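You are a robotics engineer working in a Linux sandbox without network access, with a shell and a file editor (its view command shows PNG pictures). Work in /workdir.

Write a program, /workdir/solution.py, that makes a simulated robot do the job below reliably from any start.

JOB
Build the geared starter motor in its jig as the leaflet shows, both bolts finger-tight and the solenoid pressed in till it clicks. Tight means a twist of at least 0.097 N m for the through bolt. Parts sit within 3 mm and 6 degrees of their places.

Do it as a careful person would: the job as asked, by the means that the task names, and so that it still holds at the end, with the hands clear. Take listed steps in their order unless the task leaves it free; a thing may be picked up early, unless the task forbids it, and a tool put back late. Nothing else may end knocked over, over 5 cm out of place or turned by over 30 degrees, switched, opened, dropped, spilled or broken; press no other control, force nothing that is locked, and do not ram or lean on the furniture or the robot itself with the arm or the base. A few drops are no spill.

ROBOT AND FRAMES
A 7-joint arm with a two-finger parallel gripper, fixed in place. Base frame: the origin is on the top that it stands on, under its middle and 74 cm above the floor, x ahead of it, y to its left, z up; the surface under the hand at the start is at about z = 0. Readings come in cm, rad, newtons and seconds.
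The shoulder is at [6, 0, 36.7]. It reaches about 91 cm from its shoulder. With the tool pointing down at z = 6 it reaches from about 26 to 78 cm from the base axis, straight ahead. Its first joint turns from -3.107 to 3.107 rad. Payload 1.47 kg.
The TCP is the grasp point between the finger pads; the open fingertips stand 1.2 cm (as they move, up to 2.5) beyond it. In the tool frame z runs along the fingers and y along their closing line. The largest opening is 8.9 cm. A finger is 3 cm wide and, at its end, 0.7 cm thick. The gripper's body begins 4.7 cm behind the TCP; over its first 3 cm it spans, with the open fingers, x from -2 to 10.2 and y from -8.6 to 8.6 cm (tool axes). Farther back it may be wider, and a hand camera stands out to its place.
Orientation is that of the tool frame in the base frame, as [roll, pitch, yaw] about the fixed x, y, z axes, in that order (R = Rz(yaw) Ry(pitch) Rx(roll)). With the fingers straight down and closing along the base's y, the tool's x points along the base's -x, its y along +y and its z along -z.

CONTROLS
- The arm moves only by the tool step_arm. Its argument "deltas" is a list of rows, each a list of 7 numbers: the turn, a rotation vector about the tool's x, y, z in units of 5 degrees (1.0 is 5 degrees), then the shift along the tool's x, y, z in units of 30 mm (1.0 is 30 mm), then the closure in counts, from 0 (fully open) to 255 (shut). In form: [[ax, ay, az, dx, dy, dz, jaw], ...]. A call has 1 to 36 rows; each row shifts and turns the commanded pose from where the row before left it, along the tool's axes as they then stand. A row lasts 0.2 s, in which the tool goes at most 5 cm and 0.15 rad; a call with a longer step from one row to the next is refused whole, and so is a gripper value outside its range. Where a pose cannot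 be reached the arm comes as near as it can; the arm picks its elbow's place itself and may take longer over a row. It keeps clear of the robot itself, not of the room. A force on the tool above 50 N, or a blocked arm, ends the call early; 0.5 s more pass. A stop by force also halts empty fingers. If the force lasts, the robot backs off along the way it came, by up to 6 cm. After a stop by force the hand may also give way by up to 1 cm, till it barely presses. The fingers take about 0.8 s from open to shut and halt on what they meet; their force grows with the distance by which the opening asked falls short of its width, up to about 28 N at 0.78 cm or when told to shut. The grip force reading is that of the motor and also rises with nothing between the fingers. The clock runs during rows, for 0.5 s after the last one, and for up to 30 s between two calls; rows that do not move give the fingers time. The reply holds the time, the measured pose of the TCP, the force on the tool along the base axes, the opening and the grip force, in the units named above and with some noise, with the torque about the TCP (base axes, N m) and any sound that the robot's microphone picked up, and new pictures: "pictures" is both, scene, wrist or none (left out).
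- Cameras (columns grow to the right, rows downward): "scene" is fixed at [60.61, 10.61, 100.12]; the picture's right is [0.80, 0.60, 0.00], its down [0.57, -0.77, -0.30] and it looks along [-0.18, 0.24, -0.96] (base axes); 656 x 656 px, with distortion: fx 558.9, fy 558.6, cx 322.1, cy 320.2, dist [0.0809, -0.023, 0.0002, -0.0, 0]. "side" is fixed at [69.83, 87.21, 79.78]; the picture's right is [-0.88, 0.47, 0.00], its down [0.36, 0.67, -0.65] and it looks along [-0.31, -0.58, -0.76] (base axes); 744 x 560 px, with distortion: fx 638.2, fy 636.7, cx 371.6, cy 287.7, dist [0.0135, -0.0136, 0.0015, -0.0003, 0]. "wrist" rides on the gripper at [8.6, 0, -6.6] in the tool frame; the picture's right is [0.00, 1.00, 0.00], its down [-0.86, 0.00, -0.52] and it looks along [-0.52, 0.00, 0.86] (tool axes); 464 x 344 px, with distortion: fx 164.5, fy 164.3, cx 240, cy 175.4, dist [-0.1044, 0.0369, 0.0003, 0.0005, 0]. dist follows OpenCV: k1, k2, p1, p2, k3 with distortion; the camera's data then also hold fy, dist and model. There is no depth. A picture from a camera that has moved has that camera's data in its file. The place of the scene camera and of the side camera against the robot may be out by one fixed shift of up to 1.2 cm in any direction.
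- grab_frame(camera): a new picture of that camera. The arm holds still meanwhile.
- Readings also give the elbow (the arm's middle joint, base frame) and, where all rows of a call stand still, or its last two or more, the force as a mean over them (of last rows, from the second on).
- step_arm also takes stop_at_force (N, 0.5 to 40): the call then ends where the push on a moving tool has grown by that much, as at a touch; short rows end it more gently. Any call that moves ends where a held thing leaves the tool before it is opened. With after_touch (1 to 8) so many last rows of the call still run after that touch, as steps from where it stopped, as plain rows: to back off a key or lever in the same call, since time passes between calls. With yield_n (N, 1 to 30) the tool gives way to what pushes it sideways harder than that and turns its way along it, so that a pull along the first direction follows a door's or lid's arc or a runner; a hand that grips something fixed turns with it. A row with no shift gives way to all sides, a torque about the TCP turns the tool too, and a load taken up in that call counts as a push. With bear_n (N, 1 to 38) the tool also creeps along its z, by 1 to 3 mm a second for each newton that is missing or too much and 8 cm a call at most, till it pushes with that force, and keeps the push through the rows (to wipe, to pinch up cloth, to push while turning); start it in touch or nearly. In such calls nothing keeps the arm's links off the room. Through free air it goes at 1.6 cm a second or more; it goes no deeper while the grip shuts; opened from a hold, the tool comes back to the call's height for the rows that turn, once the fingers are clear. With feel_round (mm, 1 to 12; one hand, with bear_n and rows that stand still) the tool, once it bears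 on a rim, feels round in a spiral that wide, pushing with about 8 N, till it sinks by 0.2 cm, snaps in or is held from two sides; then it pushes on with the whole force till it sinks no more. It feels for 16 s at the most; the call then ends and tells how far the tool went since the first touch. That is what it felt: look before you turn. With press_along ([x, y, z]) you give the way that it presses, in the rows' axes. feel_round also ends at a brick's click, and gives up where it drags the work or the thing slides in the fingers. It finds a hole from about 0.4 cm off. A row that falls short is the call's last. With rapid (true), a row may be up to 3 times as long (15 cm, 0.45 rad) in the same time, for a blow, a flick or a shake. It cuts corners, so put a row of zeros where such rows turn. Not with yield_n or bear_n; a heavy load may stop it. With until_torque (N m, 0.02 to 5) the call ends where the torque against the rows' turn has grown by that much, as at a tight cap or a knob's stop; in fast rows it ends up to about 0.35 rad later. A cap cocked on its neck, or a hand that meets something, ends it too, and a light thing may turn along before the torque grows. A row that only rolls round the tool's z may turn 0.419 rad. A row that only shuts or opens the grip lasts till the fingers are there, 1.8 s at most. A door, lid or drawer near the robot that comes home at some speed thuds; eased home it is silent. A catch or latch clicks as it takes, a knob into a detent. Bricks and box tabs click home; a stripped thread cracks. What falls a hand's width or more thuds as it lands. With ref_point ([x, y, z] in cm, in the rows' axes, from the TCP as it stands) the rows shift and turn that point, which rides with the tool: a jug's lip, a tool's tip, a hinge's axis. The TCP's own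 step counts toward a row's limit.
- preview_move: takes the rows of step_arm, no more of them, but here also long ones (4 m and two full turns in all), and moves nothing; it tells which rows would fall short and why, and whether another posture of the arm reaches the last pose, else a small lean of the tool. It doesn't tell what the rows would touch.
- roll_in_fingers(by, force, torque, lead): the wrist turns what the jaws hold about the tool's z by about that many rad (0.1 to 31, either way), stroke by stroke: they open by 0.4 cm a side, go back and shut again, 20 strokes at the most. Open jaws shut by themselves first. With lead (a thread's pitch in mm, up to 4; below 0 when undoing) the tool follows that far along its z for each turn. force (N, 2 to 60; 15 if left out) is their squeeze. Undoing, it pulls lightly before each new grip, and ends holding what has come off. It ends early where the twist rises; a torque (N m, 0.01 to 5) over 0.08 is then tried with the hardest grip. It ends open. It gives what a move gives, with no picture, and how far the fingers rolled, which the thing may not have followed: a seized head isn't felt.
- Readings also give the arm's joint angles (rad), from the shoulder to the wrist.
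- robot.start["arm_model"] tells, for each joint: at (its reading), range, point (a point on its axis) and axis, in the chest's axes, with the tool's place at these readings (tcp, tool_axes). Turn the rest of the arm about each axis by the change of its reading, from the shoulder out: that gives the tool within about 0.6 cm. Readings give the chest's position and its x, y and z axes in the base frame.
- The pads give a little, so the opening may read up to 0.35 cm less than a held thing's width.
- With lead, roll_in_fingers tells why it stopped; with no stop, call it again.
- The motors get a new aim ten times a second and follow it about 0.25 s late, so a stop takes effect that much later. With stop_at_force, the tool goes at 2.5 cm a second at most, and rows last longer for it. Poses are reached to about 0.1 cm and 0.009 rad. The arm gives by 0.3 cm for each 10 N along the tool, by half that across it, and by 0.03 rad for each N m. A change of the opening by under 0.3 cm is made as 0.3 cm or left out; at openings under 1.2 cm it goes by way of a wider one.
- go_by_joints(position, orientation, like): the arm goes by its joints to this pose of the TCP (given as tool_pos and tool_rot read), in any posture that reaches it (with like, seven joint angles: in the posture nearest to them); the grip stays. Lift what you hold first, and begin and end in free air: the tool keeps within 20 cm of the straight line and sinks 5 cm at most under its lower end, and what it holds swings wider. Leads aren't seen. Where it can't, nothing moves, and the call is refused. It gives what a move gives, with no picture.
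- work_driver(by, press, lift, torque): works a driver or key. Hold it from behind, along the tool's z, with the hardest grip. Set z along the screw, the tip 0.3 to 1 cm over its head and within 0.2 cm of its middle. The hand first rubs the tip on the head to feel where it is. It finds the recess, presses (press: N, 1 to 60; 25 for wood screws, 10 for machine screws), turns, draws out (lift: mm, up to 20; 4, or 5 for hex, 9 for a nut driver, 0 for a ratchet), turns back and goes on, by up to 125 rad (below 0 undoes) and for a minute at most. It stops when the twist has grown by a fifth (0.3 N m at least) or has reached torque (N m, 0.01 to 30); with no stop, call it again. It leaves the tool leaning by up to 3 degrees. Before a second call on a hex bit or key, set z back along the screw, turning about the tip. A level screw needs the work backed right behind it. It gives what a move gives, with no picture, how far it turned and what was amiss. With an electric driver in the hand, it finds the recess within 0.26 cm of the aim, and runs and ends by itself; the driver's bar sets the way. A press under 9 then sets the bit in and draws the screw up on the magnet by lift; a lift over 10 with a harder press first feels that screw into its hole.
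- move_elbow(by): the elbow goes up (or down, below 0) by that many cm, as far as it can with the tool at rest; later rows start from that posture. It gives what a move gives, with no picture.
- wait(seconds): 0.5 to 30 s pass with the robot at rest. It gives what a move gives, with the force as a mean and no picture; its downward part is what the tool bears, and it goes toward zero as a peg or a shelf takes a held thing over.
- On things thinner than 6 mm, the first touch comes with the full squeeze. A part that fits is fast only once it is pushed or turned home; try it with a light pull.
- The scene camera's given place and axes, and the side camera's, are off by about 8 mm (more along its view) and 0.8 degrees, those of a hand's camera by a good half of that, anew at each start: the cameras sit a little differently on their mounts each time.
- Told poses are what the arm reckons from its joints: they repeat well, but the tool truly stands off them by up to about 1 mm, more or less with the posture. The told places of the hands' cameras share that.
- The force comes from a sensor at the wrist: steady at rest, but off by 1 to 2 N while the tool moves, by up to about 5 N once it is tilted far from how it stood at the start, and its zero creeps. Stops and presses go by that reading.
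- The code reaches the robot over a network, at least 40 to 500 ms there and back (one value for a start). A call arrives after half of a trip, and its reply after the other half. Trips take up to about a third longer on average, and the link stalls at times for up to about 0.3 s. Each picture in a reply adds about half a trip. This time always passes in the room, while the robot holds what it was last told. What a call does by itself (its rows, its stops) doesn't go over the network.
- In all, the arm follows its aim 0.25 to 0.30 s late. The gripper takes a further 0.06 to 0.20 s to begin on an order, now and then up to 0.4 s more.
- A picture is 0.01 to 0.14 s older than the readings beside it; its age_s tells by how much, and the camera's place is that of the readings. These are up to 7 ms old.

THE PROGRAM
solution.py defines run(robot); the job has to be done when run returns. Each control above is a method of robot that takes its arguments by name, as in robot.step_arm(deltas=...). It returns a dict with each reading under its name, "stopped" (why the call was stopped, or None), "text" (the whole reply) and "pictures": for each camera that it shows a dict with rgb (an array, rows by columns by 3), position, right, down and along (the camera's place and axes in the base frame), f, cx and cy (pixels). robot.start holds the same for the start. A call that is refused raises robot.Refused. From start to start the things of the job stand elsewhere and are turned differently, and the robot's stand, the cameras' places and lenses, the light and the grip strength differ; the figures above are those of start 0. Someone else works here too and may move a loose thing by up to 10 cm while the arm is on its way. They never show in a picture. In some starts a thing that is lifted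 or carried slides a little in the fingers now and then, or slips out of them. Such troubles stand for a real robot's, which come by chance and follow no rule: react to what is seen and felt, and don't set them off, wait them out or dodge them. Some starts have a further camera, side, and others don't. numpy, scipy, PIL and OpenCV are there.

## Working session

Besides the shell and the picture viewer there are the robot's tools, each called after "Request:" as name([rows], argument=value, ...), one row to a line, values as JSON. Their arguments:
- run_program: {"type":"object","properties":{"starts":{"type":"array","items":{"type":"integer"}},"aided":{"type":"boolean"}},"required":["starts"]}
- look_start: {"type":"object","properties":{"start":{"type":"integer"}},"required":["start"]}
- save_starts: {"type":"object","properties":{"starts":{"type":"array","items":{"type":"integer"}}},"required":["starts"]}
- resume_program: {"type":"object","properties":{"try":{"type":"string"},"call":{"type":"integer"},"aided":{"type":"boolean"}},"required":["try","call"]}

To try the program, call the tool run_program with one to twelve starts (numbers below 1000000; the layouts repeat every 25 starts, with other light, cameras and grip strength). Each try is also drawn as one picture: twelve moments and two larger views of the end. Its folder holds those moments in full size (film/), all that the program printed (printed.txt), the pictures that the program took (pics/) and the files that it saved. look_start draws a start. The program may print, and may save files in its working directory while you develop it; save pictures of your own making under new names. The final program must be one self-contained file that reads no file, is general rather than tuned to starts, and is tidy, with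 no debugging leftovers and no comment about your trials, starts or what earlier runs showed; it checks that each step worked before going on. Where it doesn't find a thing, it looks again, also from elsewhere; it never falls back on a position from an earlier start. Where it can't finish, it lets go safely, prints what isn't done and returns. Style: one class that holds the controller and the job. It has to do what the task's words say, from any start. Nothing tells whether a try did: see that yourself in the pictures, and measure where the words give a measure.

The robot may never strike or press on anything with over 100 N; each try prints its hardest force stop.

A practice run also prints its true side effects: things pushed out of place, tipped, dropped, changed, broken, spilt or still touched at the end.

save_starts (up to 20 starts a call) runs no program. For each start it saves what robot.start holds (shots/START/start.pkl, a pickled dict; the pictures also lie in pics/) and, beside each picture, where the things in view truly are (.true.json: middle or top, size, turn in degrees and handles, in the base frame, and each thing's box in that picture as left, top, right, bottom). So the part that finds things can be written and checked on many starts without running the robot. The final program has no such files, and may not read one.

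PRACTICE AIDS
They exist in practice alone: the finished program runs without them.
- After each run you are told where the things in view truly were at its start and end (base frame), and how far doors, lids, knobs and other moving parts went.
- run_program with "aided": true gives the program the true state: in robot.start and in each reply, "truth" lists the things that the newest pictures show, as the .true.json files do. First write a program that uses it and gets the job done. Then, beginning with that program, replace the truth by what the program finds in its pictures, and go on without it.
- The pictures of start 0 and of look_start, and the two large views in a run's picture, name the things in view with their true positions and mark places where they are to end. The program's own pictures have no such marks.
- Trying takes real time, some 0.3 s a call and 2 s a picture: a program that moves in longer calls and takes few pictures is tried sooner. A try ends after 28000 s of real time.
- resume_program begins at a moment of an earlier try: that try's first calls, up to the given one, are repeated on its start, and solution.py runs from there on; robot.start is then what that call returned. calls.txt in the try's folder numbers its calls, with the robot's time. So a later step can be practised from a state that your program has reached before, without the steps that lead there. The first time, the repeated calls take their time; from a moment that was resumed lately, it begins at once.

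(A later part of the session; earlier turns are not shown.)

Request:
run_program(starts=[2], aided=true)

```text
start 2: the program ran to its end; ended at 28 s after 38 calls; force stops 0; side effects: none; picture: runs/004_start2/film.png
truly, at the start (base frame, cm): drive shaft middle [65.1, 2.4, 3.5], turned 170.0 degrees; planet gear middle [55.3, 7.0, 0.5], turned 93.0 degrees; planet gear middle [40.4, -11.7, 0.5], turned 110.0 degrees; planet gear middle [40.6, 16.9, 0.5], turned 21.0 degrees; ring gear middle [30.7, -16.9, 1.2], turned -149.0 degrees; gear shield middle [35.4, -23.8, 0.7], turned 58.0 degrees; armature middle [50.0, 22.2, 7.6], turned 45.0 degrees; field casing middle [21.0, -8.3, 4.1], turned 131.0 degrees; brush plate middle [48.1, -8.8, 0.7], turned -76.0 degrees; end cover middle [11.8, -20.2, 1.6], turned -172.0 degrees; through bolt middle [63.4, 22.2, 6.3], turned 45.0 degrees; through bolt middle [58.9, 26.7, 6.3], turned 45.0 degrees; solenoid middle [61.0, 11.1, 7.9], turned 45.0 degrees; leaflet middle [31.1, 31.3, 13.3], turned 42.0 degrees
truly, at the end (base frame, cm): drive shaft middle [65.1, 2.4, 3.5], turned 170.0 degrees; planet gear middle [55.3, 7.0, 0.5], turned 93.0 degrees; planet gear middle [40.4, -11.7, 0.5], turned 110.0 degrees; planet gear middle [40.6, 16.9, 0.5], turned 21.0 degrees; ring gear middle [30.7, -16.9, 1.2], turned -149.0 degrees; gear shield middle [35.4, -23.8, 0.7], turned 58.0 degrees; armature middle [50.0, 22.2, 7.6], turned 45.0 degrees; field casing middle [21.0, -8.3, 4.1], turned 131.0 degrees; brush plate middle [48.1, -8.8, 0.7], turned -76.0 degrees; end cover middle [11.8, -20.2, 1.6], turned -172.0 degrees; through bolt middle [63.4, 22.2, 6.3], turned 45.0 degrees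; through bolt middle [58.9, 26.7, 6.3], turned 45.0 degrees; solenoid middle [61.0, 11.1, 7.9], turned 45.0 degrees; leaflet middle [31.1, 31.3, 13.3], turned 42.0 degrees
6.84 -7.02 23.92] [0.22  0.451 0.753] q [ 2.724 -2.021 -0.494  2.121 -1.344  2.587 -3.061] t 25.8 F [0.2, -0.4, -0.1]
{'stopped': None, 'text': 'would fall short: row 1, 2, 3, 4, 5, 6, 7 (row 1: joint 2, 7 at its end (1 is at the shoulder); short by 3.8 cm and 0.122 rad; another posture of the arm reaches the last pose)', 'would fall short': 'row 1, 2, 3, 4, 5, 6, 7 (row 1: joint 2, 7 at its end (1 is at the shoulder); short by 3.8 cm and 0.122 rad; another posture of the arm reaches the last pose)', 'truth': [{'name': 'drive shaft', 'centre': [65.1, 2.4, 3.5], 'size': [4.4, 4.4, 7.0], 'yaw': 170.0, 'tilt': 0, 'foot_top_z': [0.0, 7.0]}, {'name': 'planet gear', 'centre': [55.3, 7.0, 0.5], 'size': [1.6, 1.6, 1.0], 'yaw': 93.0, 'tilt': 0, 'foot_top_z': [0.0, 1.0]}, {'name': 'planet gear', 'centre': [40.4, -11.7, 0.5], 'size': [1.6, 1.6, 1.0], 'yaw': 110.0, 'tilt': 0, 'foot_top_z': [0.0, 1.0]}, {'name': 'planet gear', 'centre': [40.6, 16.9, 0.5], 'size': [1.6, 1.6, 1.0], 'yaw': 21.0, 'tilt': 0, 'foot_top_z': [0.0, 1.0]}, {'name': 'ring gear', 'centre': [30.7, -16.9, 1.2], 'size': [5.4, 5.4, 2.4], 'yaw': -149.0, 'tilt': 0, 'foot_top_z': [0.0, 2.4]}, {'name': 'gear shield', 'centre': [35.4, -23.8, 0.7], 'size': [5.4, 5.4, 1.4], 'yaw': 58.0, 'tilt': 0, 'foot_top_z': [0.0, 1.4]}, {'name': 'armature', 'centre': [50.0, 22.2, 7.6], 'size': [4.0, 4.0, 9.8], 'yaw': 45.0, 'tilt': 0, 'foot_top_z': [2.7, 12.5]}, {'name': 'field casing', 'centre': [21.0, -8.3, 4.1], 'size': [6.2, 6.2, 8.2], 'yaw': 131.0, 'tilt': 0, 'foot_top_z': [0.0, 8.2]}, {'name': 'brush plate', 'centre': [48.1, -8.8, 0.7], 'size': [6.2, 6.2, 1.3],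 'yaw': -76.0, 'tilt': 0, 'foot_top_z': [0.0, 1.3]}, {'name': 'end cover', 'centre': [11.8, -20.2, 1.6], 'size': [9.8, 6.2, 3.2], 'yaw': -172.0, 'tilt': 0, 'foot_top_z': [0.0, 3.2]}, {'name': 'through bolt', 'centre': [63.4, 22.2, 6.3], 'size': [1.5, 1.5, 12.6], 'yaw': 45.0, 'tilt': 0, 'foot_top_z': [0.0, 12.6]}, {'name': 'through bolt', 'centre': [58.9, 26.7, 6.3], 'size': [1.5, 1.5, 12.6], 'yaw': 45.0, 'tilt': 0, 'foot_top_z': [0.0, 12.6]}, {'name': 'solenoid', 'centre': [61.0, 11.1, 7.9], 'size': [4.0, 4.0, 7.6], 'yaw': 45.0, 'tilt': 0, 'foot_top_z': [4.1, 11.7]}, {'name': 'leaflet', 'centre': [31.1, 31.3, 13.3], 'size': [42.0, 19.3, 26.5], 'yaw': 42.0, 'tilt': 0, 'foot_top_z': [0.0, 26.5]}], 'pictures': {}}
move [39.87 27.54 11.84] err [  0.07 -13.    23.9 ] [0.22  0.451 0.753] q [ 2.726 -2.021 -0.496  2.122 -1.342  2.585 -3.058] t 27.6 F [0.1, -0.5, 0.3]
```

```bash
cd /workdir; ls runs/004_start2 runs/004_start2/film; cut -c1-260 runs/004_start2/printed.txt | head -50; head -5 runs/004_start2/calls.txt | cut -c1-300
```

```text
runs/004_start2:
calls.txt
film
film.png
pics
printed.txt
shots.pkl
solution.py

runs/004_start2/film:
00_0s.png
01_5s.png
02_5s.png
03_11s.png
04_11s.png
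05_17s.png
06_17s.png
07_22s.png
08_22s.png
09_28s.png
10_28s.png
11_28s.png
[{'name': 'drive shaft', 'centre': [65.1, 2.4, 3.5], 'size': [4.4, 4.4, 7.0], 'yaw': 170.0, 'tilt': 0, 'foot_top_z': [0.0, 7.0]}, {'name': 'planet gear', 'centre': [55.3, 7.0, 0.5], 'size': [1.6, 1.6, 1.0], 'yaw': 93.0, 'tilt': 0, 'foot_top_z': [0.0, 1.0]}, {'
move [30.31 39.06 40.  ] err [-0.04 -0.08 -0.01] [0. 0. 0.] q [ 0.899 -0.068  0.11   1.908  0.007  1.302 -2.135] t 1.0 F [0.3, -0.1, 0.0]
move [45 12 40] err [-0.12  0.04  0.18] [0.002 0.002 0.002] q [ 2.079 -1.173 -1.012  1.984 -0.958  1.869 -3.058] t 4.5 F [-0.2, -0.1, 0.0]
dict_keys(['stopped', 'text', 'taken', 'truth', 'pictures'])
taken
move [45 12 35] err [-0.04  0.1   3.66] [ 0.002 -0.01   0.747] q [ 2.763 -1.885 -0.468  1.953 -1.497  2.688 -3.063] t 7.0 F [0.0, 0.1, 0.0]
t: 7.0
tool_pos: [44.96, 12.1, 38.66]
tool_rot: [3.14, 0.01, -1.794]
wrist_force: [0.0, 0.1, 0.0]
torque: [-0.02, 0.02, 0.0]
grip_width: 8.88
gripper_force: 0.1
joint angles: [2.763, -1.885, -0.468, 1.953, -1.497, 2.688, -3.063]
elbow: [34.09, -8.6, 32.1]
out of reach, approached as far as the arm can: row 3 (row 3: joint 7 at its end (1 is at the shoulder); short by 0.3 cm and 0.052 rad)
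joints allow a turn about the tool's z of: [6.283, 0.0]
chest position: [0.0, 0.0, 36.7]
chest axes: [[1.0, 0.0, 0.0], [0.0, 1.0, 0.0], [0.0, 0.0, 1.0]]
{'stopped': None, 'text': 'would fall short: row 2, 3, 4, 5, 6, 7, 8, 9 (row 2: joint 2, 7 at its end (1 is at the shoulder); short by 1.6 cm and 0.07 rad; another posture of the arm reaches the last pose)', 'would fall short': 'row 2, 3, 4, 5, 6, 7, 8, 9 (row
move [22.24 20.22 24.32] err [18.87 -6.8  12.11] [0.247 0.475 0.781] q [ 2.779 -2.021 -0.428  2.096 -1.396  2.665 -3.056] t 8.5 F [-0.1, 0.1, 0.0]
{'stopped': None, 'text': 'would fall short: row 1, 2, 3, 4, 5, 6, 7, 8 (row 1: joint 2, 7 at its end (1 is at the shoulder); short by 2.3 cm and 0.105 rad; another posture of the arm reaches the last pose)', 'would fall short': 'row 1, 2, 3, 4, 5, 6, 7, 8 (ro
move [28.93 26.24 24.32] err [ 11.94 -12.62  11.88] [0.237 0.463 0.775] q [ 2.759 -2.023 -0.445  2.101 -1.381  2.642 -3.06 ] t 11.1 F [0.1, -0.2, 0.3]
{'stopped': None, 'text': 'would fall short: row 1, 2, 3, 4, 5, 6, 7, 8 (row 1: joint 2, 7 at its end (1 is at the shoulder); short by 2.9 cm and 0.122 rad; another posture of the arm reaches the last pose)', 'would fall short': 'row 1, 2, 3, 4, 5, 6, 7, 8 (ro
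move [36.36 32.93 24.32] err [  4.5  -19.31  11.9 ] [0.237 0.463 0.775] q [ 2.761 -2.023 -0.445  2.101 -1.381  2.642 -3.06 ] t 13.0 F [-0.1, -0.7, 0.1]
{'stopped': None, 'text': 'would fall short: row 1, 2, 3, 4, 5, 6, 7, 8 (row 1: joint 2, 7 at its end (1 is at the shoulder); short by 3.2 cm and 0.105 rad; another posture of the arm reaches the last pose)', 'would fall short': 'row 1, 2, 3, 4, 5, 6, 7, 8 (ro
move [43.05 38.95 24.32] err [ -2.19 -25.01  11.9 ] [0.237 0.466 0.775] q [ 2.765 -2.021 -0.45   2.1   -1.382  2.637 -3.056] t 14.8 F [0.1, -0.4, 0.0]
{'stopped': None, 'text': 'would fall short: row 1, 2, 3, 4, 5, 6, 7, 8 (row 1: joint 2, 7 at its end (1 is at the shoulder); short by 3.6 cm and 0.122 rad; another posture of the arm reaches the last pose)', 'would fall short': 'row 1, 2, 3, 4, 5, 6, 7, 8 (ro
move [45.48 36.25 17.19] err [ -4.63 -22.18  19.03] [0.235 0.464 0.766] q [ 2.766 -2.019 -0.452  2.098 -1.384  2.635 -3.063] t 16.6 F [-0.1, -0.1, 0.0]
{'stopped': None, 'text': 'would fall short: row 1, 2, 3, 4, 5, 6, 7, 8 (row 1: joint 2, 7 at its end (1 is at the shoulder); short by 3.0 cm and 0.105 rad; another posture of the arm reaches the last pose)', 'would fall short': 'row 1, 2, 3, 4, 5, 6, 7, 8 (ro
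move [38.79 30.23 17.19] err [  1.93 -16.04  18.89] [0.229 0.456 0.769] q [ 2.766 -2.026 -0.452  2.1   -1.379  2.63  -3.058] t 18.4 F [-0.1, 0.0, 0.6]
{'stopped': None, 'text': 'would fall short: row 1, 2, 3, 4, 5, 6, 7, 8 (row 1: joint 2, 7 at its end (1 is at the shoulder); short by 2.7 cm and 0.105 rad; another posture of the arm reaches the last pose)', 'would fall short': 'row 1, 2, 3, 4, 5, 6, 7, 8 (ro
move [31.36 23.54 17.19] err [ 9.19 -9.23 18.81] [0.227 0.459 0.761] q [ 2.747 -2.019 -0.473  2.107 -1.368  2.611 -3.065] t 20.3 F [0.2, -0.4, 0.1]
{'stopped': None, 'text': 'would fall short: row 1, 2, 3, 4, 5, 6, 7, 8 (row 1: joint 2, 7 at its end (1 is at the shoulder); short by 2.9 cm and 0.105 rad; another posture of the arm reaches the last pose)', 'would fall short': 'row 1, 2, 3, 4, 5, 6, 7, 8 (ro
move [24.67 17.52 17.19] err [15.61 -3.14 18.67] [0.228 0.457 0.761] q [ 2.745 -2.025 -0.475  2.117 -1.361  2.609 -3.056] t 22.1 F [0.2, -0.5, -0.1]
{'stopped': None, 'text': 'would fall short: row 1, 2, 3, 4, 5, 6, 7, 8 (row 1: joint 2, 7 at its end (1 is at the shoulder); short by 3.3 cm and 0.105 rad; another posture of the arm reaches the last pose)', 'would fall short': 'row 1, 2, 3, 4, 5, 6, 7, 8 (ro
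move [26.49 15.49 11.84] err [13.62 -1.1  24.  ] [0.222 0.452 0.761] q [ 2.724 -2.018 -0.494  2.119 -1.344  2.587 -3.054] t 23.9 F [0.0, -0.2, 0.1]
{'stopped': None, 'text': 'would fall short: row 1, 2, 3, 4, 5, 6, 7, 8 (row 1: joint 2, 7 at its end (1 is at the shoulder); short by 3.1 cm and 0.105 rad; another posture of the arm reaches the last pose)', 'would fall short': 'row 1, 2, 3, 4, 5, 6, 7, 8 (ro
move [33.18 21.51 11.84] err [ 6.84 -7.02 23.92] [0.22  0.451 0.753] q [ 2.724 -2.021 -0.494  2.121 -1.344  2.587 -3.061] t 25.8 F [0.2, -0.4, -0.1]
{'stopped': None, 'text': 'would fall short: row 1, 2, 3, 4, 5, 6, 7 (row 1: joint 2, 7 at its end (1 is at the shoulder); short by 3.8 cm and 0.122 rad; another posture of the arm reaches the last pose)', 'would fall short': 'row 1, 2, 3, 4, 5, 6, 7 (row 1: j
move [39.87 27.54 11.84] err [  0.07 -13.    23.9 ] [0.22  0.451 0.753] q [ 2.726 -2.021 -0.496  2.122 -1.342  2.585 -3.058] t 27.6 F [0.1, -0.5, 0.3]
1 1.0 s step_arm
2 4.5 s step_arm
3 4.8 s grab_frame
4 5.3 s grab_frame
5 7.0 s step_arm
```

View /workdir/runs/004_start2/film.png

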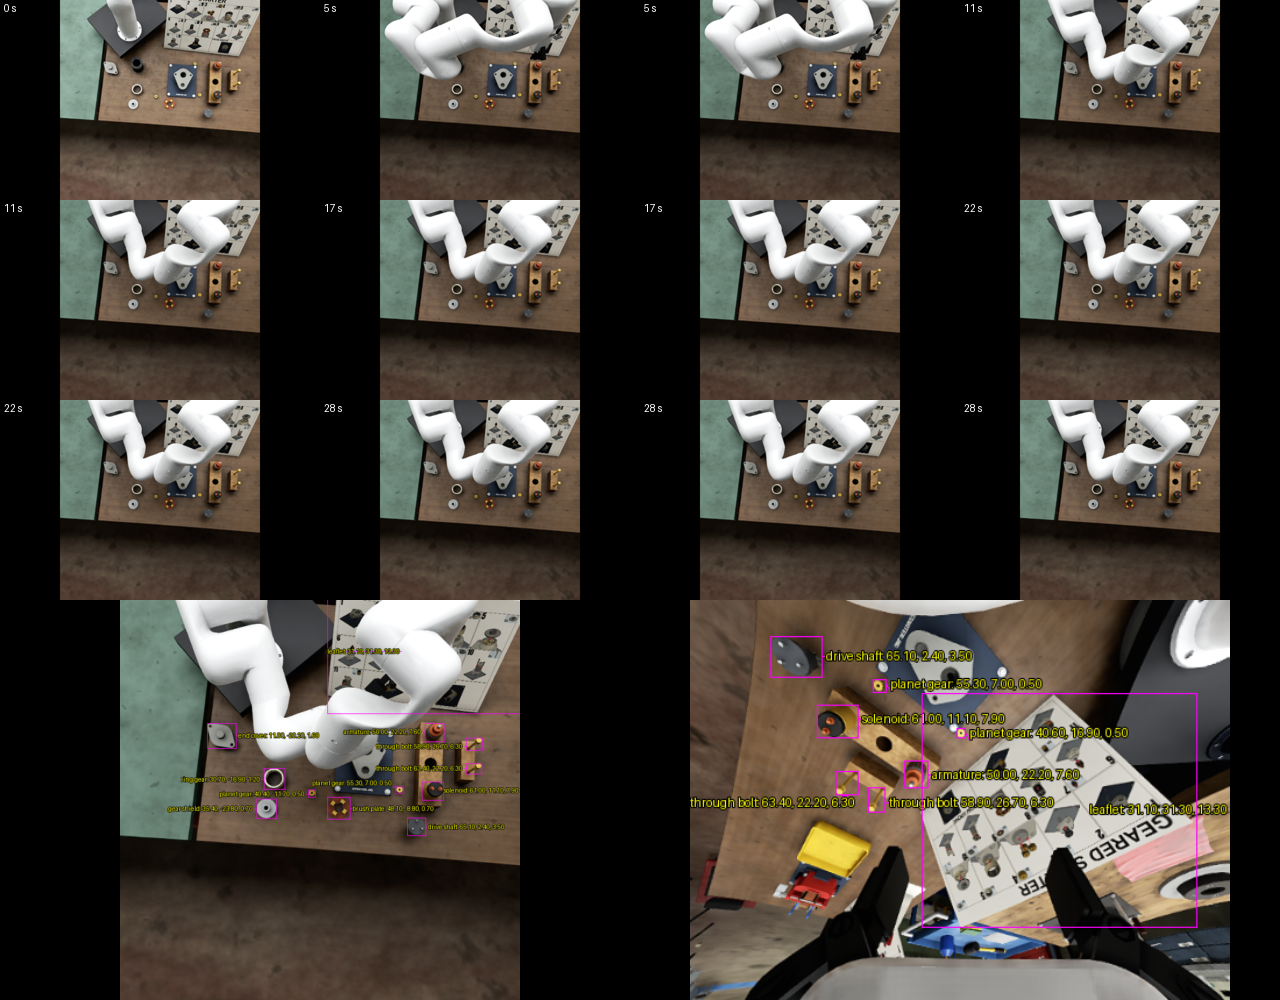

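```bash
cd /workdir; cat > dev/base.py <<'E'
import numpy as np, pickle, time
from scipy.spatial.transform import Rotation as Rot

def wrap(a): return (a + np.pi) % (2 * np.pi) - np.pi
def down(yaw, tilt=0.0):
    c, s = np.cos(yaw), np.sin(yaw)
    R = np.array([[c, s, 0], [s, -c, 0], [0, 0, -1.0]])
    return R @ Rot.from_rotvec([0, tilt, 0]).as_matrix()
def split(R):
    z = R[:, 2]; ax = np.cross([0, 0, -1.0], z); n = np.linalg.norm(ax)
    lean = ax / n * np.arctan2(n, -z[2]) if n > 1e-9 else np.zeros(3)
    x = Rot.from_rotvec(-lean).apply(R[:, 0])
    return np.arctan2(x[1], x[0]), lean
def az(p): return np.arctan2(p[1], p[0] - 6)

class B:
    def __init__(s, robot):
        s.r = robot; s.note(robot.start); s.jaw = 0; s.shots = []
        s.cp, s.cR = s.p.copy(), s.R.copy()
    def note(s, o):
        s.o = o
        s.p = np.array(o['tool_pos'], float); s.R = Rot.from_euler('xyz', o['tool_rot']).as_matrix()
        s.q = np.array(o['joint angles'])
        return o
    def extra(s):
        return [l for l in s.o['text'].split('\n') if l.split(':')[0] not in ('t','tool_pos','tool_rot','wrist_force','torque','grip_width','gripper_force','joint angles','elbow','chest position','chest axes','joints allow a turn about the tool\'s z')]
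    def rows(s, p, R, v=4.0, w=0.12):
        p0, R0 = s.cp, s.cR
        p = np.array(p, float)
        y0, l0 = split(R0); y1, l1 = split(R)
        dy = az(p) + wrap(y1 - az(p)) - az(p0) - wrap(y0 - az(p0))
        n = int(max(1, np.ceil(np.linalg.norm(p - p0) / v), np.ceil((abs(dy) + np.linalg.norm(l1 - l0)) / w)))
        out = []; Rc = R0
        for i in range(1, n + 1):
            Rn = Rot.from_rotvec(l0 + (l1 - l0) * i / n).as_matrix() @ down(y0 + dy * i / n)
            rv = Rot.from_matrix(Rc.T @ Rn).as_rotvec()
            out.append([*map(float, np.degrees(rv) / 5), *map(float, Rc.T @ (p - p0) / n / 3), s.jaw])
            Rc = Rn
        return out
    def move(s, p, R=None, v=4.0, **kw):
        R = s.cR if R is None else R
        rows = s.rows(p, R, v=v)
        s.cp, s.cR = np.array(p, float), R
        for i in range(0, len(rows), 36):
            o = s.note(s.r.step_arm(deltas=rows[i:i + 36], **kw))
            if o['stopped']:
                s.cp, s.cR = s.p.copy(), s.R.copy(); break
        print('move', np.round(p, 2), 'err', np.round(s.p - p, 2), np.round(Rot.from_matrix(R.T @ s.R).as_rotvec(), 3), 'q', s.q, 't', s.o['t'], 'F', s.o['wrist_force'], s.o['grip_width'], s.extra())
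        return o
    def shot(s, tag, cam='wrist'):
        o = s.r.grab_frame(camera=cam)
        s.shots.append((tag, o['pictures'][cam], {k: v for k, v in s.o.items() if k != 'pictures'}, o.get('truth')))
        return o
    def save(s):
        pickle.dump(s.shots, open('shots.pkl', 'wb'))
E
cat dev/base.py > solution.py; cat >> solution.py <<'E'

def run(robot):
    b = B(robot)
    T = robot.start['truth']
    L = [t for t in T if t['name'] == 'leaflet'][0]
    yaw = np.radians(L['yaw']); u = np.array([np.cos(yaw), np.sin(yaw), 0]); back = np.array([-u[1], u[0], 0])
    a = np.radians(63)
    up = back * np.cos(a) + np.array([0, 0, np.sin(a)]); n = -back * np.sin(a) + np.array([0, 0, np.cos(a)])
    foot = np.array([*L['centre'][:2], 0]) - back * 9.65
    try:
        b.move([b.p[0], b.p[1], 40])
        b.move([45, 12, 35], down(np.radians(-60)))
        b.move(b.cp)
        R = down(yaw - np.pi / 2, np.radians(-35))
        for h, xs in ((23, (-16, -8, 0, 8, 16)), (15, (16, 8, 0, -8, -16)), (8, (-16, -5, 4))):
            for x in xs:
                p = foot + u * x + up * h + n * 3.0
                b.move(p, R)
                b.shot(f'leaf{h}_{x}')
    finally:
        b.save()
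E
```

```text
(no output)
```

Request:
run_program(starts=[2], aided=true)

```text
start 2: the program ran to its end; ended at 35 s after 29 calls; force stops 0; side effects: none; picture: runs/005_start2/film.png
truly, at the start (base frame, cm): drive shaft middle [65.1, 2.4, 3.5], turned 170.0 degrees; planet gear middle [55.3, 7.0, 0.5], turned 93.0 degrees; planet gear middle [40.4, -11.7, 0.5], turned 110.0 degrees; planet gear middle [40.6, 16.9, 0.5], turned 21.0 degrees; ring gear middle [30.7, -16.9, 1.2], turned -149.0 degrees; gear shield middle [35.4, -23.8, 0.7], turned 58.0 degrees; armature middle [50.0, 22.2, 7.6], turned 45.0 degrees; field casing middle [21.0, -8.3, 4.1], turned 131.0 degrees; brush plate middle [48.1, -8.8, 0.7], turned -76.0 degrees; end cover middle [11.8, -20.2, 1.6], turned -172.0 degrees; through bolt middle [63.4, 22.2, 6.3], turned 45.0 degrees; through bolt middle [58.9, 26.7, 6.3], turned 45.0 degrees; solenoid middle [61.0, 11.1, 7.9], turned 45.0 degrees; leaflet middle [31.1, 31.3, 13.3], turned 42.0 degrees
truly, at the end (base frame, cm): drive shaft middle [65.1, 2.4, 3.5], turned 170.0 degrees; planet gear middle [55.3, 7.0, 0.5], turned 93.0 degrees; planet gear middle [40.4, -11.7, 0.5], turned 110.0 degrees; planet gear middle [40.6, 16.9, 0.5], turned 21.0 degrees; ring gear middle [30.7, -16.9, 1.2], turned -149.0 degrees; gear shield middle [35.4, -23.8, 0.7], turned 58.0 degrees; armature middle [50.0, 22.2, 7.6], turned 45.0 degrees; field casing middle [21.0, -8.3, 4.1], turned 131.0 degrees; brush plate middle [48.1, -8.8, 0.7], turned -76.0 degrees; end cover middle [11.8, -20.2, 1.6], turned -172.0 degrees; through bolt middle [63.4, 22.2, 6.3], turned 45.0 degrees; through bolt middle [58.9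, 26.7, 6.3], turned 45.0 degrees; solenoid middle [61.0, 11.1, 7.9], turned 45.0 degrees; leaflet middle [31.1, 31.3, 13.3], turned 42.0 degrees
55 -0.222 -0.03   2.672  0.735  0.977  0.853] t 14.2 F [0.4, -0.1, 0.2] 8.88 ["joints allow a turn about the tool's z of: [2.269, -4.014]"]
move [32.36 29.9  21.86] err [0.01 0.04 0.06] [-0.001 -0.     0.   ] q [ 0.574  0.026 -0.007  2.405  0.75   0.977  0.888] t 16.0 F [0.4, 0.0, 0.3] 8.88 ["joints allow a turn about the tool's z of: [2.094, -3.84]"]
move [38.3  35.26 21.86] err [ 0.08 -0.03  0.08] [ 0.001 -0.     0.   ] q [0.581 0.251 0.009 2.117 0.73  1.012 0.953] t 17.9 F [0.5, -0.2, 0.8] 8.88 ["joints allow a turn about the tool's z of: [2.094, -4.014]"]
move [44.25 40.61 21.86] err [0.06 0.01 0.08] [-0.    -0.    -0.001] q [0.586 0.482 0.019 1.782 0.689 1.082 1.044] t 19.9 F [0.3, -0.1, 0.5] 8.88 ["joints allow a turn about the tool's z of: [2.094, -5.061]"]
move [46.68 37.91 14.73] err [0.03 0.02 0.12] [ 0.001 -0.003 -0.003] q [ 0.553  0.625 -0.01   1.763  0.735  1.023  0.901] t 21.6 F [0.3, 0.4, 1.0] 8.88 ["joints allow a turn about the tool's z of: [2.269, -5.061]"]
move [40.73 32.56 14.73] err [-0.01 -0.05  0.11] [ 0.005 -0.    -0.001] q [ 0.536  0.417 -0.01   2.101  0.782  0.93   0.785] t 23.5 F [0.6, -0.2, 0.1] 8.88 ["joints allow a turn about the tool's z of: [2.269, -5.061]"]
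move [34.79 27.2  14.73] err [0.04 0.02 0.09] [ 0.007 -0.     0.   ] q [ 0.511  0.227 -0.016  2.388  0.82   0.874  0.684] t 25.2 F [0.6, -0.4, 0.2] 8.88 ["joints allow a turn about the tool's z of: [2.443, -3.84]"]
move [28.84 21.85 14.73] err [-0.07 -0.03  0.1 ] [ 0.006 -0.     0.   ] q [ 0.48   0.03  -0.035  2.651  0.829  0.846  0.602] t 27.1 F [0.9, -0.4, 0.3] 8.88 ["joints allow a turn about the tool's z of: [2.443, -3.665]"]
move [22.9  16.5  14.73] err [-0.08 -0.03  0.11] [ 0.007 -0.     0.   ] q [ 0.424 -0.199 -0.077  2.902  0.768  0.85   0.553] t 29.0 F [0.3, -0.1, 0.6] 8.88 ["joints allow a turn about the tool's z of: [2.443, -3.665]"]
move [25.03 14.14  8.49] err [ 0.01 -0.01  0.1 ] [ 0.004 -0.003  0.   ] q [ 0.394  0.145 -0.112  2.793  0.922  0.735  0.262] t 30.7 F [0.7, -0.4, 0.3] 8.88 ["joints allow a turn about the tool's z of: [2.793, -3.316]"]
move [33.2  21.5   8.49] err [-0.08  0.04  0.05] [-0. -0.  0.] q [ 0.452  0.34  -0.049  2.473  0.906  0.785  0.442] t 32.7 F [0.4, -0.2, 0.0] 8.88 ["joints allow a turn about the tool's z of: [2.618, -4.887]"]
move [39.89 27.52  8.49] err [-0.03  0.02  0.07] [-0. -0.  0.] q [ 0.518  0.511 -0.066  2.175  0.867  0.862  0.581] t 34.6 F [0.5, 0.0, 0.0] 8.88 ["joints allow a turn about the tool's z of: [2.618, -4.887]"]
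```

```bash
cd /workdir; sed -i "s/if l.split(':')\[0\] not in (/if not l.startswith('joints allow') and l.split(':')[0] not in (/" dev/base.py; cat > dev/lib.py <<'E'
import numpy as np, cv2, pickle
def proj(c,P):
    P=np.asarray(P,float); d=P-np.array(c['position'])
    x=d@np.array(c['right']);y=d@np.array(c['down']);z=d@np.array(c['along'])
    z=np.maximum(z,1e-3);x=x/z;y=y/z;r2=x*x+y*y;k1,k2,p1,p2,k3=c['dist']
    g=1+k1*r2+k2*r2*r2+k3*r2**3
    return np.stack([c['f']*(x*g+2*p1*x*y+p2*(r2+2*x*x))+c['cx'],c['fy']*(y*g+p1*(r2+2*y*y)+2*p2*x*y)+c['cy']],-1)
def rect(c,o,u,v,w,h,s):
    X,Y=np.meshgrid((np.arange(int(w*s))+.5)/s-w/2,(np.arange(int(h*s))+.5)/s-h/2)
    P=np.array(o)+X[...,None]*np.array(u)+Y[...,None]*np.array(v)
    m=proj(c,P).astype(np.float32)
    return cv2.remap(np.ascontiguousarray(c['rgb'][:,:,::-1]),m[...,0],m[...,1],cv2.INTER_CUBIC)
def grid(ims,n,path):
    h=max(i.shape[0] for i in ims);w=max(i.shape[1] for i in ims)
    ims=[cv2.copyMakeBorder(i,0,h-i.shape[0],0,w-i.shape[1],0) for i in ims]
    while len(ims)%n: ims.append(np.zeros_like(ims[0]))
    cv2.imwrite(path,np.vstack([np.hstack(ims[i:i+n]) for i in range(0,len(ims),n)]))
def lab(im,t):
    im=np.ascontiguousarray(im);cv2.putText(im,str(t),(4,16),0,.5,(0,0,0),3);cv2.putText(im,str(t),(4,16),0,.5,(0,255,255),1);return im
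E
python3 - <<'E'
import sys; sys.path.insert(0,'/workdir/dev')
from lib import *
S=pickle.load(open('/workdir/runs/005_start2/shots.pkl','rb'))
yaw=np.radians(42);u=np.array([np.cos(yaw),np.sin(yaw),0]);back=np.array([-u[1],u[0],0]);a=np.radians(63)
up=back*np.cos(a)+np.array([0,0,np.sin(a)]);foot=np.array([31.1,31.3,0])-back*9.65
ims=[]
for tag,c,o,_ in S:
    h,x=map(float,tag[4:].split('_'))
    ims.append(rect(c,foot+u*x+up*(h-1.5),u,-up,11,11,36))
grid(ims,5,'/workdir/dev/leaf.png')
E
```

```text
(no output)
```

View /workdir/dev/leaf.png

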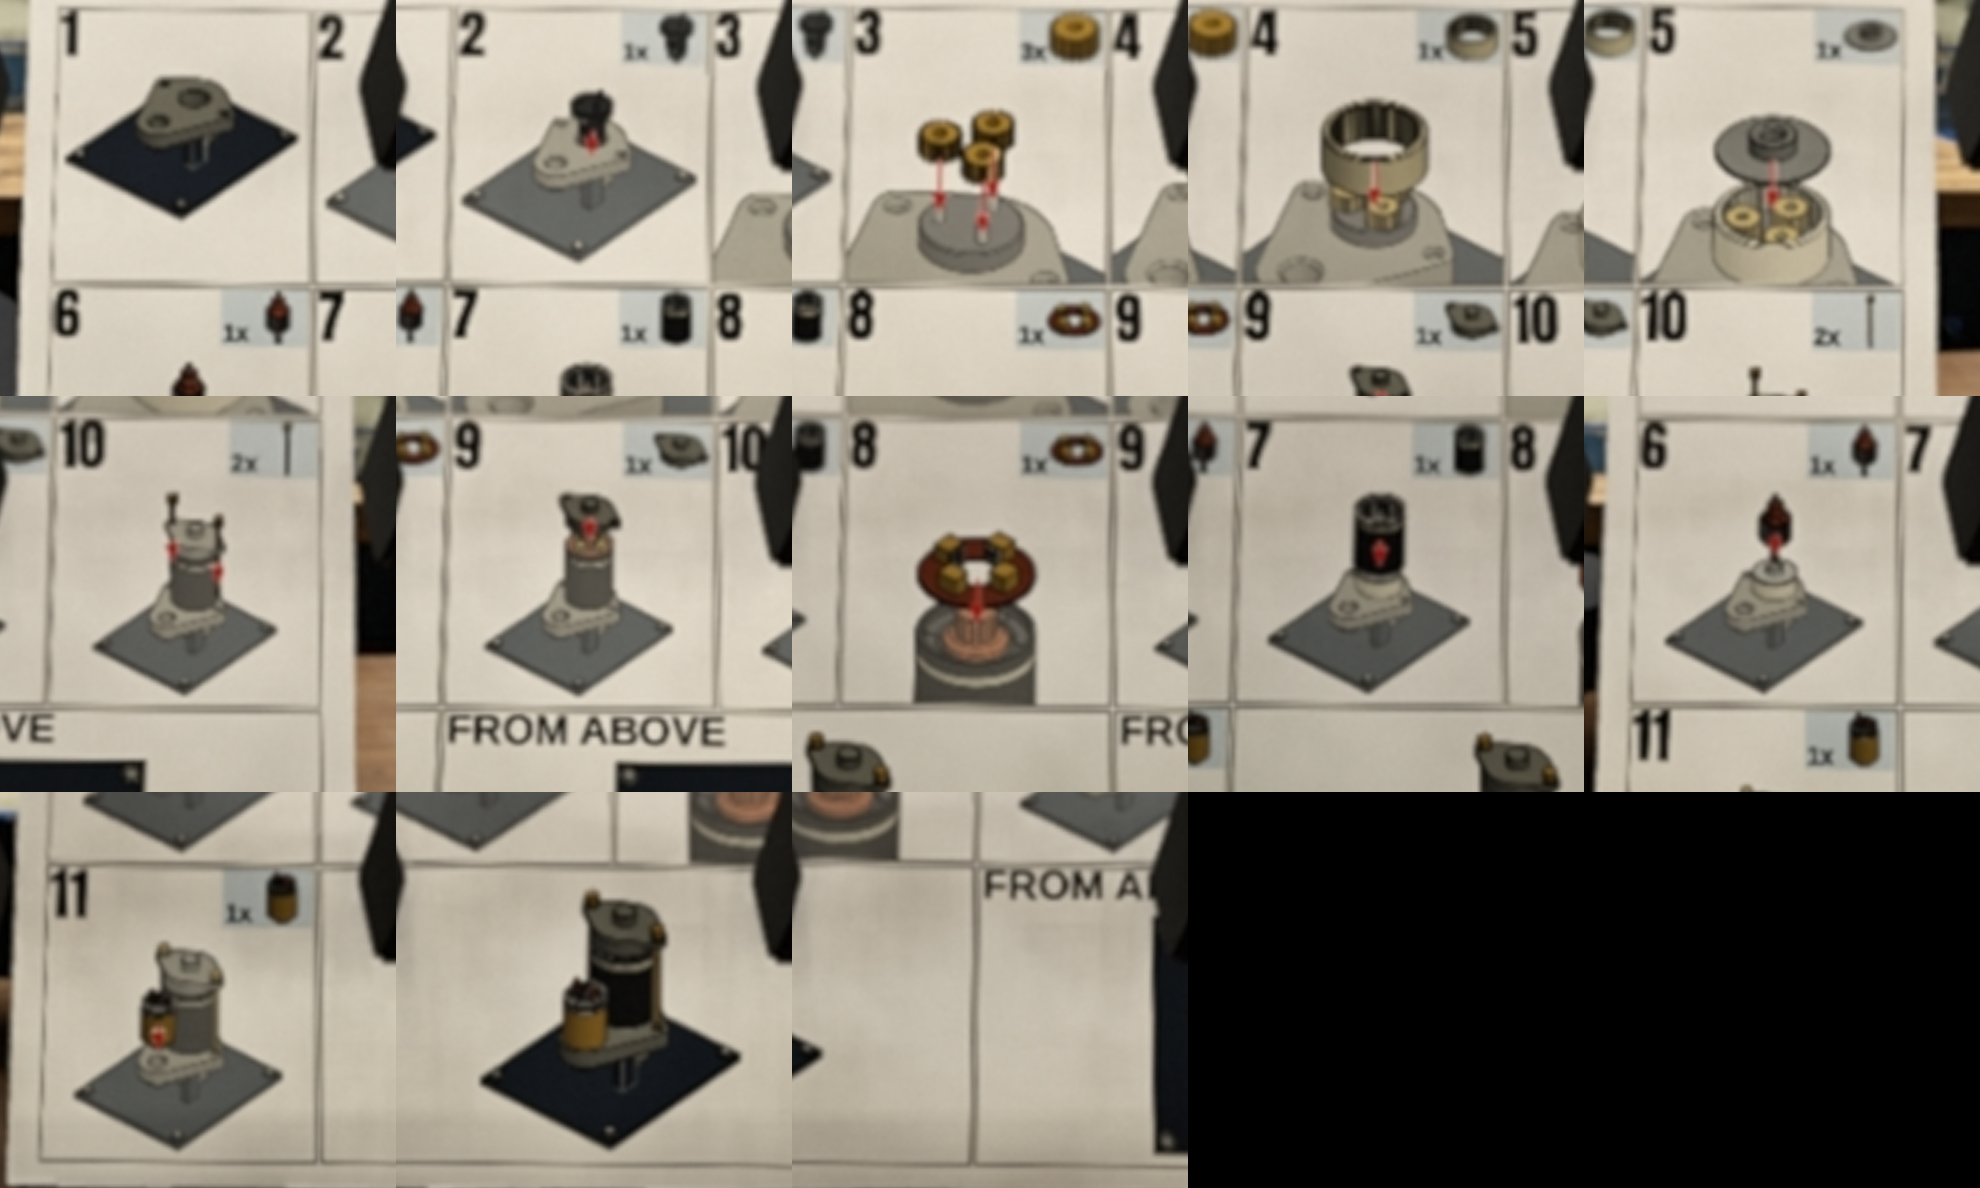

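```bash
cd /workdir; python3 - <<'E'
import sys; sys.path.insert(0,'/workdir/dev')
from lib import *
import json
ims=[]
for i,z in ((2,0.5),(7,0.5),(3,0.5),(2,6),(7,6),(3,6)):
    d=pickle.load(open(f'shots/{i}/start.pkl','rb'))
    a=[x for x in json.load(open(f'shots/{i}/pics/000_scene.true.json'))['things'] if x['name']=='armature'][0]
    th=np.radians(a['yaw']);u=np.array([np.cos(th),np.sin(th),0]);v=np.array([-u[1],u[0],0])
    o=np.array([*a['centre'][:2],z])-10*u-10*v
    im=rect(d['pictures']['scene' if z<1 else 'side'],o,u,-v,50,40,12)
    for k in range(0,600,60): cv2.line(im,(k,0),(k,480),(255,255,0),1);cv2.line(im,(0,k),(600,k),(255,255,0),1)
    ims.append(im)
grid(ims,3,'dev/a.png')
E
```

```text
(no output)
```

View /workdir/dev/a.png

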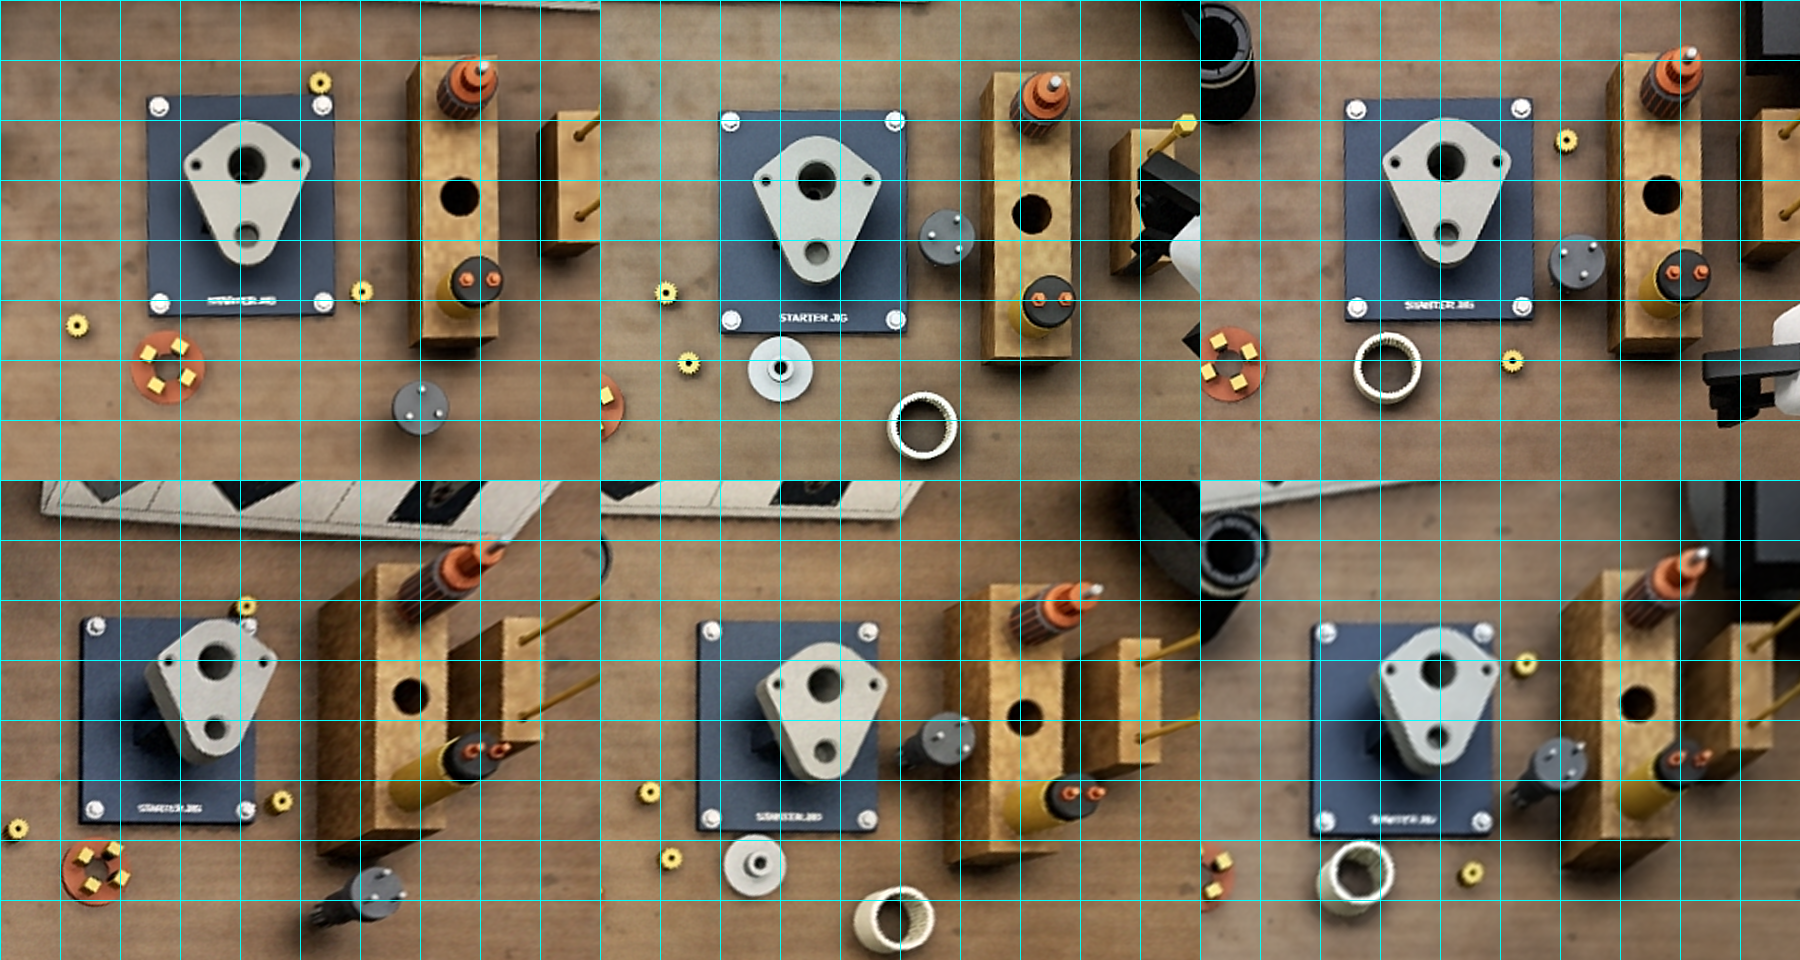

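```bash
cd /workdir; python3 - <<'E'
import sys; sys.path.insert(0,'/workdir/dev')
from lib import *
ims=[]
for i in range(25):
    d=pickle.load(open(f'shots/{i}/start.pkl','rb'));c=d['pictures']['wrist']
    if i<4: print({k:v for k,v in c.items() if k in('f','fy','cx','cy','dist')})
    ims.append(lab(cv2.resize(c['rgb'][:,:,::-1],None,fx=.8,fy=.8,interpolation=cv2.INTER_AREA),i))
grid(ims[:20],5,'dev/a.png')
E
```

```text
{'f': 164.5, 'cx': 240.0, 'cy': 175.4, 'fy': 164.3, 'dist': array([-0.1044,  0.0369,  0.0003,  0.0005,  0.    ])}
{'f': 164.5, 'cx': 240.0, 'cy': 175.4, 'fy': 164.3, 'dist': array([-0.1044,  0.0369,  0.0003,  0.0005,  0.    ])}
{'f': 164.5, 'cx': 240.0, 'cy': 175.4, 'fy': 164.3, 'dist': array([-0.1044,  0.0369,  0.0003,  0.0005,  0.    ])}
{'f': 164.5, 'cx': 240.0, 'cy': 175.4, 'fy': 164.3, 'dist': array([-0.1044,  0.0369,  0.0003,  0.0005,  0.    ])}
```

View /workdir/dev/a.png

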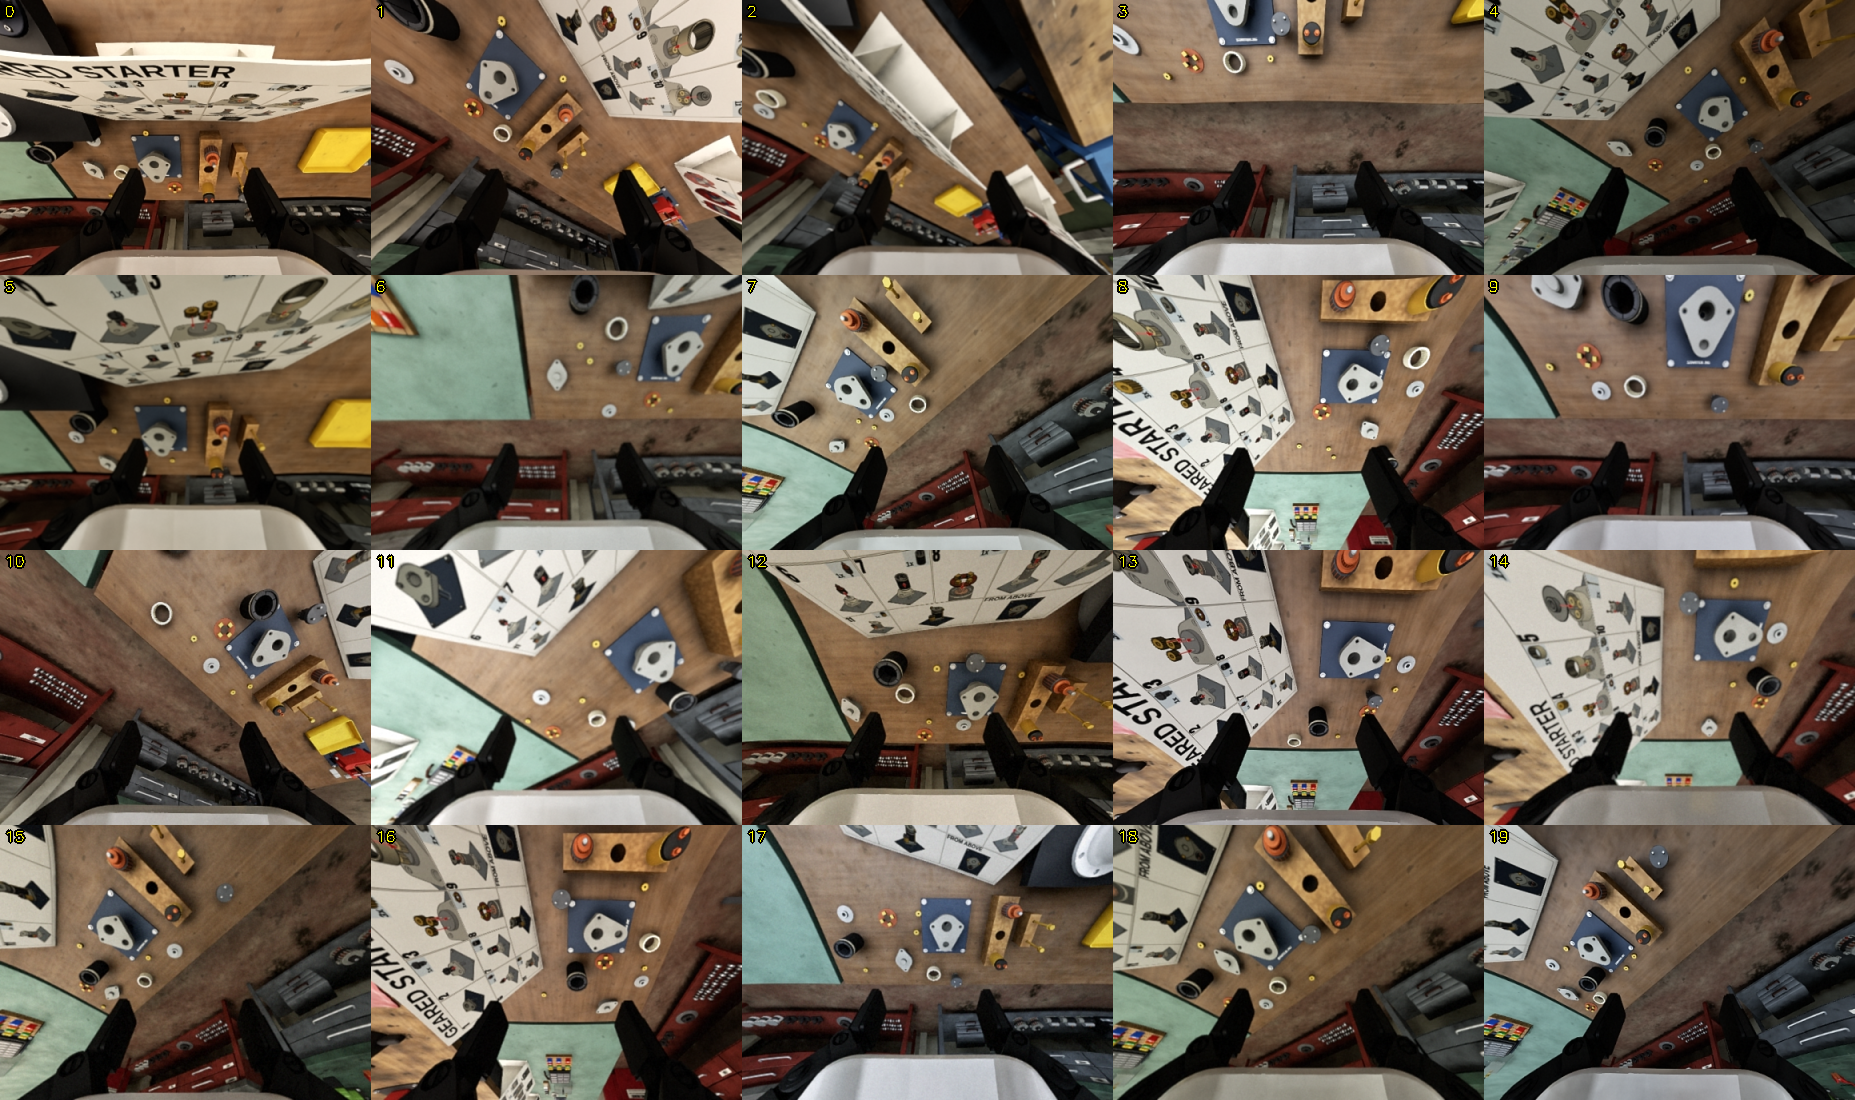

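```bash
cd /workdir; cat dev/base.py > solution.py; cat >> solution.py <<'E'

def run(robot):
    b = B(robot)
    T = robot.start['truth']
    A = [t for t in T if t['name'] == 'armature'][0]
    yaw = np.radians(A['yaw']); u = np.array([np.cos(yaw), np.sin(yaw), 0]); v = np.array([-u[1], u[0], 0])
    J = np.array([*A['centre'][:2], 0]) - 15 * u - 5 * v
    Z = np.array([0, 0, 1.0])
    try:
        b.move([b.p[0], b.p[1], 34])
        b.move(J + 34 * Z, down(az(J) + 2.5))
        for rel in (2.5, 1.25, 0, -1.25, -2.5):
            R = down(az(J) + rel)
            for z, back in ((24, 3), (13.5, 0), (13.5, 6)):
                b.move(J + z * Z - R[:, 0] * back + (Z * 2 if back == 6 else 0), R); b.move(b.cp)
                b.shot('jig')
        b.move(J + 22 * Z)
        seen = set()
        for t in T:
            if t['name'] in seen or t['name'] == 'leaflet': continue
            seen.add(t['name'])
            P = np.array([*t['centre'][:2], t['foot_top_z'][1]])
            b.move([b.cp[0], b.cp[1], 18])
            for k, rel in enumerate((-2.1, 0, 2.1) if len(seen) % 2 else (2.1, 0, -2.1)):
                R = down(az(P) + rel)
                if k == 0: b.move([P[0], P[1], 18], R)
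                z = max(P[2] + 2.5, 5) if t['name'] not in ('drive shaft', 'gear shield', 'ring gear') else {'drive shaft': 14, 'gear shield': 6, 'ring gear': 9}[t['name']]
                b.move([P[0], P[1], z], R)
                b.shot(t['name'])
        b.move([b.cp[0], b.cp[1], 20])
        for jaw in (40, 80, 120, 160, 200, 230, 255, 200, 120, 0):
            b.jaw = jaw; b.move(b.cp); b.move(b.cp); b.shot('jaw%d' % jaw)
    finally:
        b.save()
    print('.' * 3000)
E
```

```text
(no output)
```

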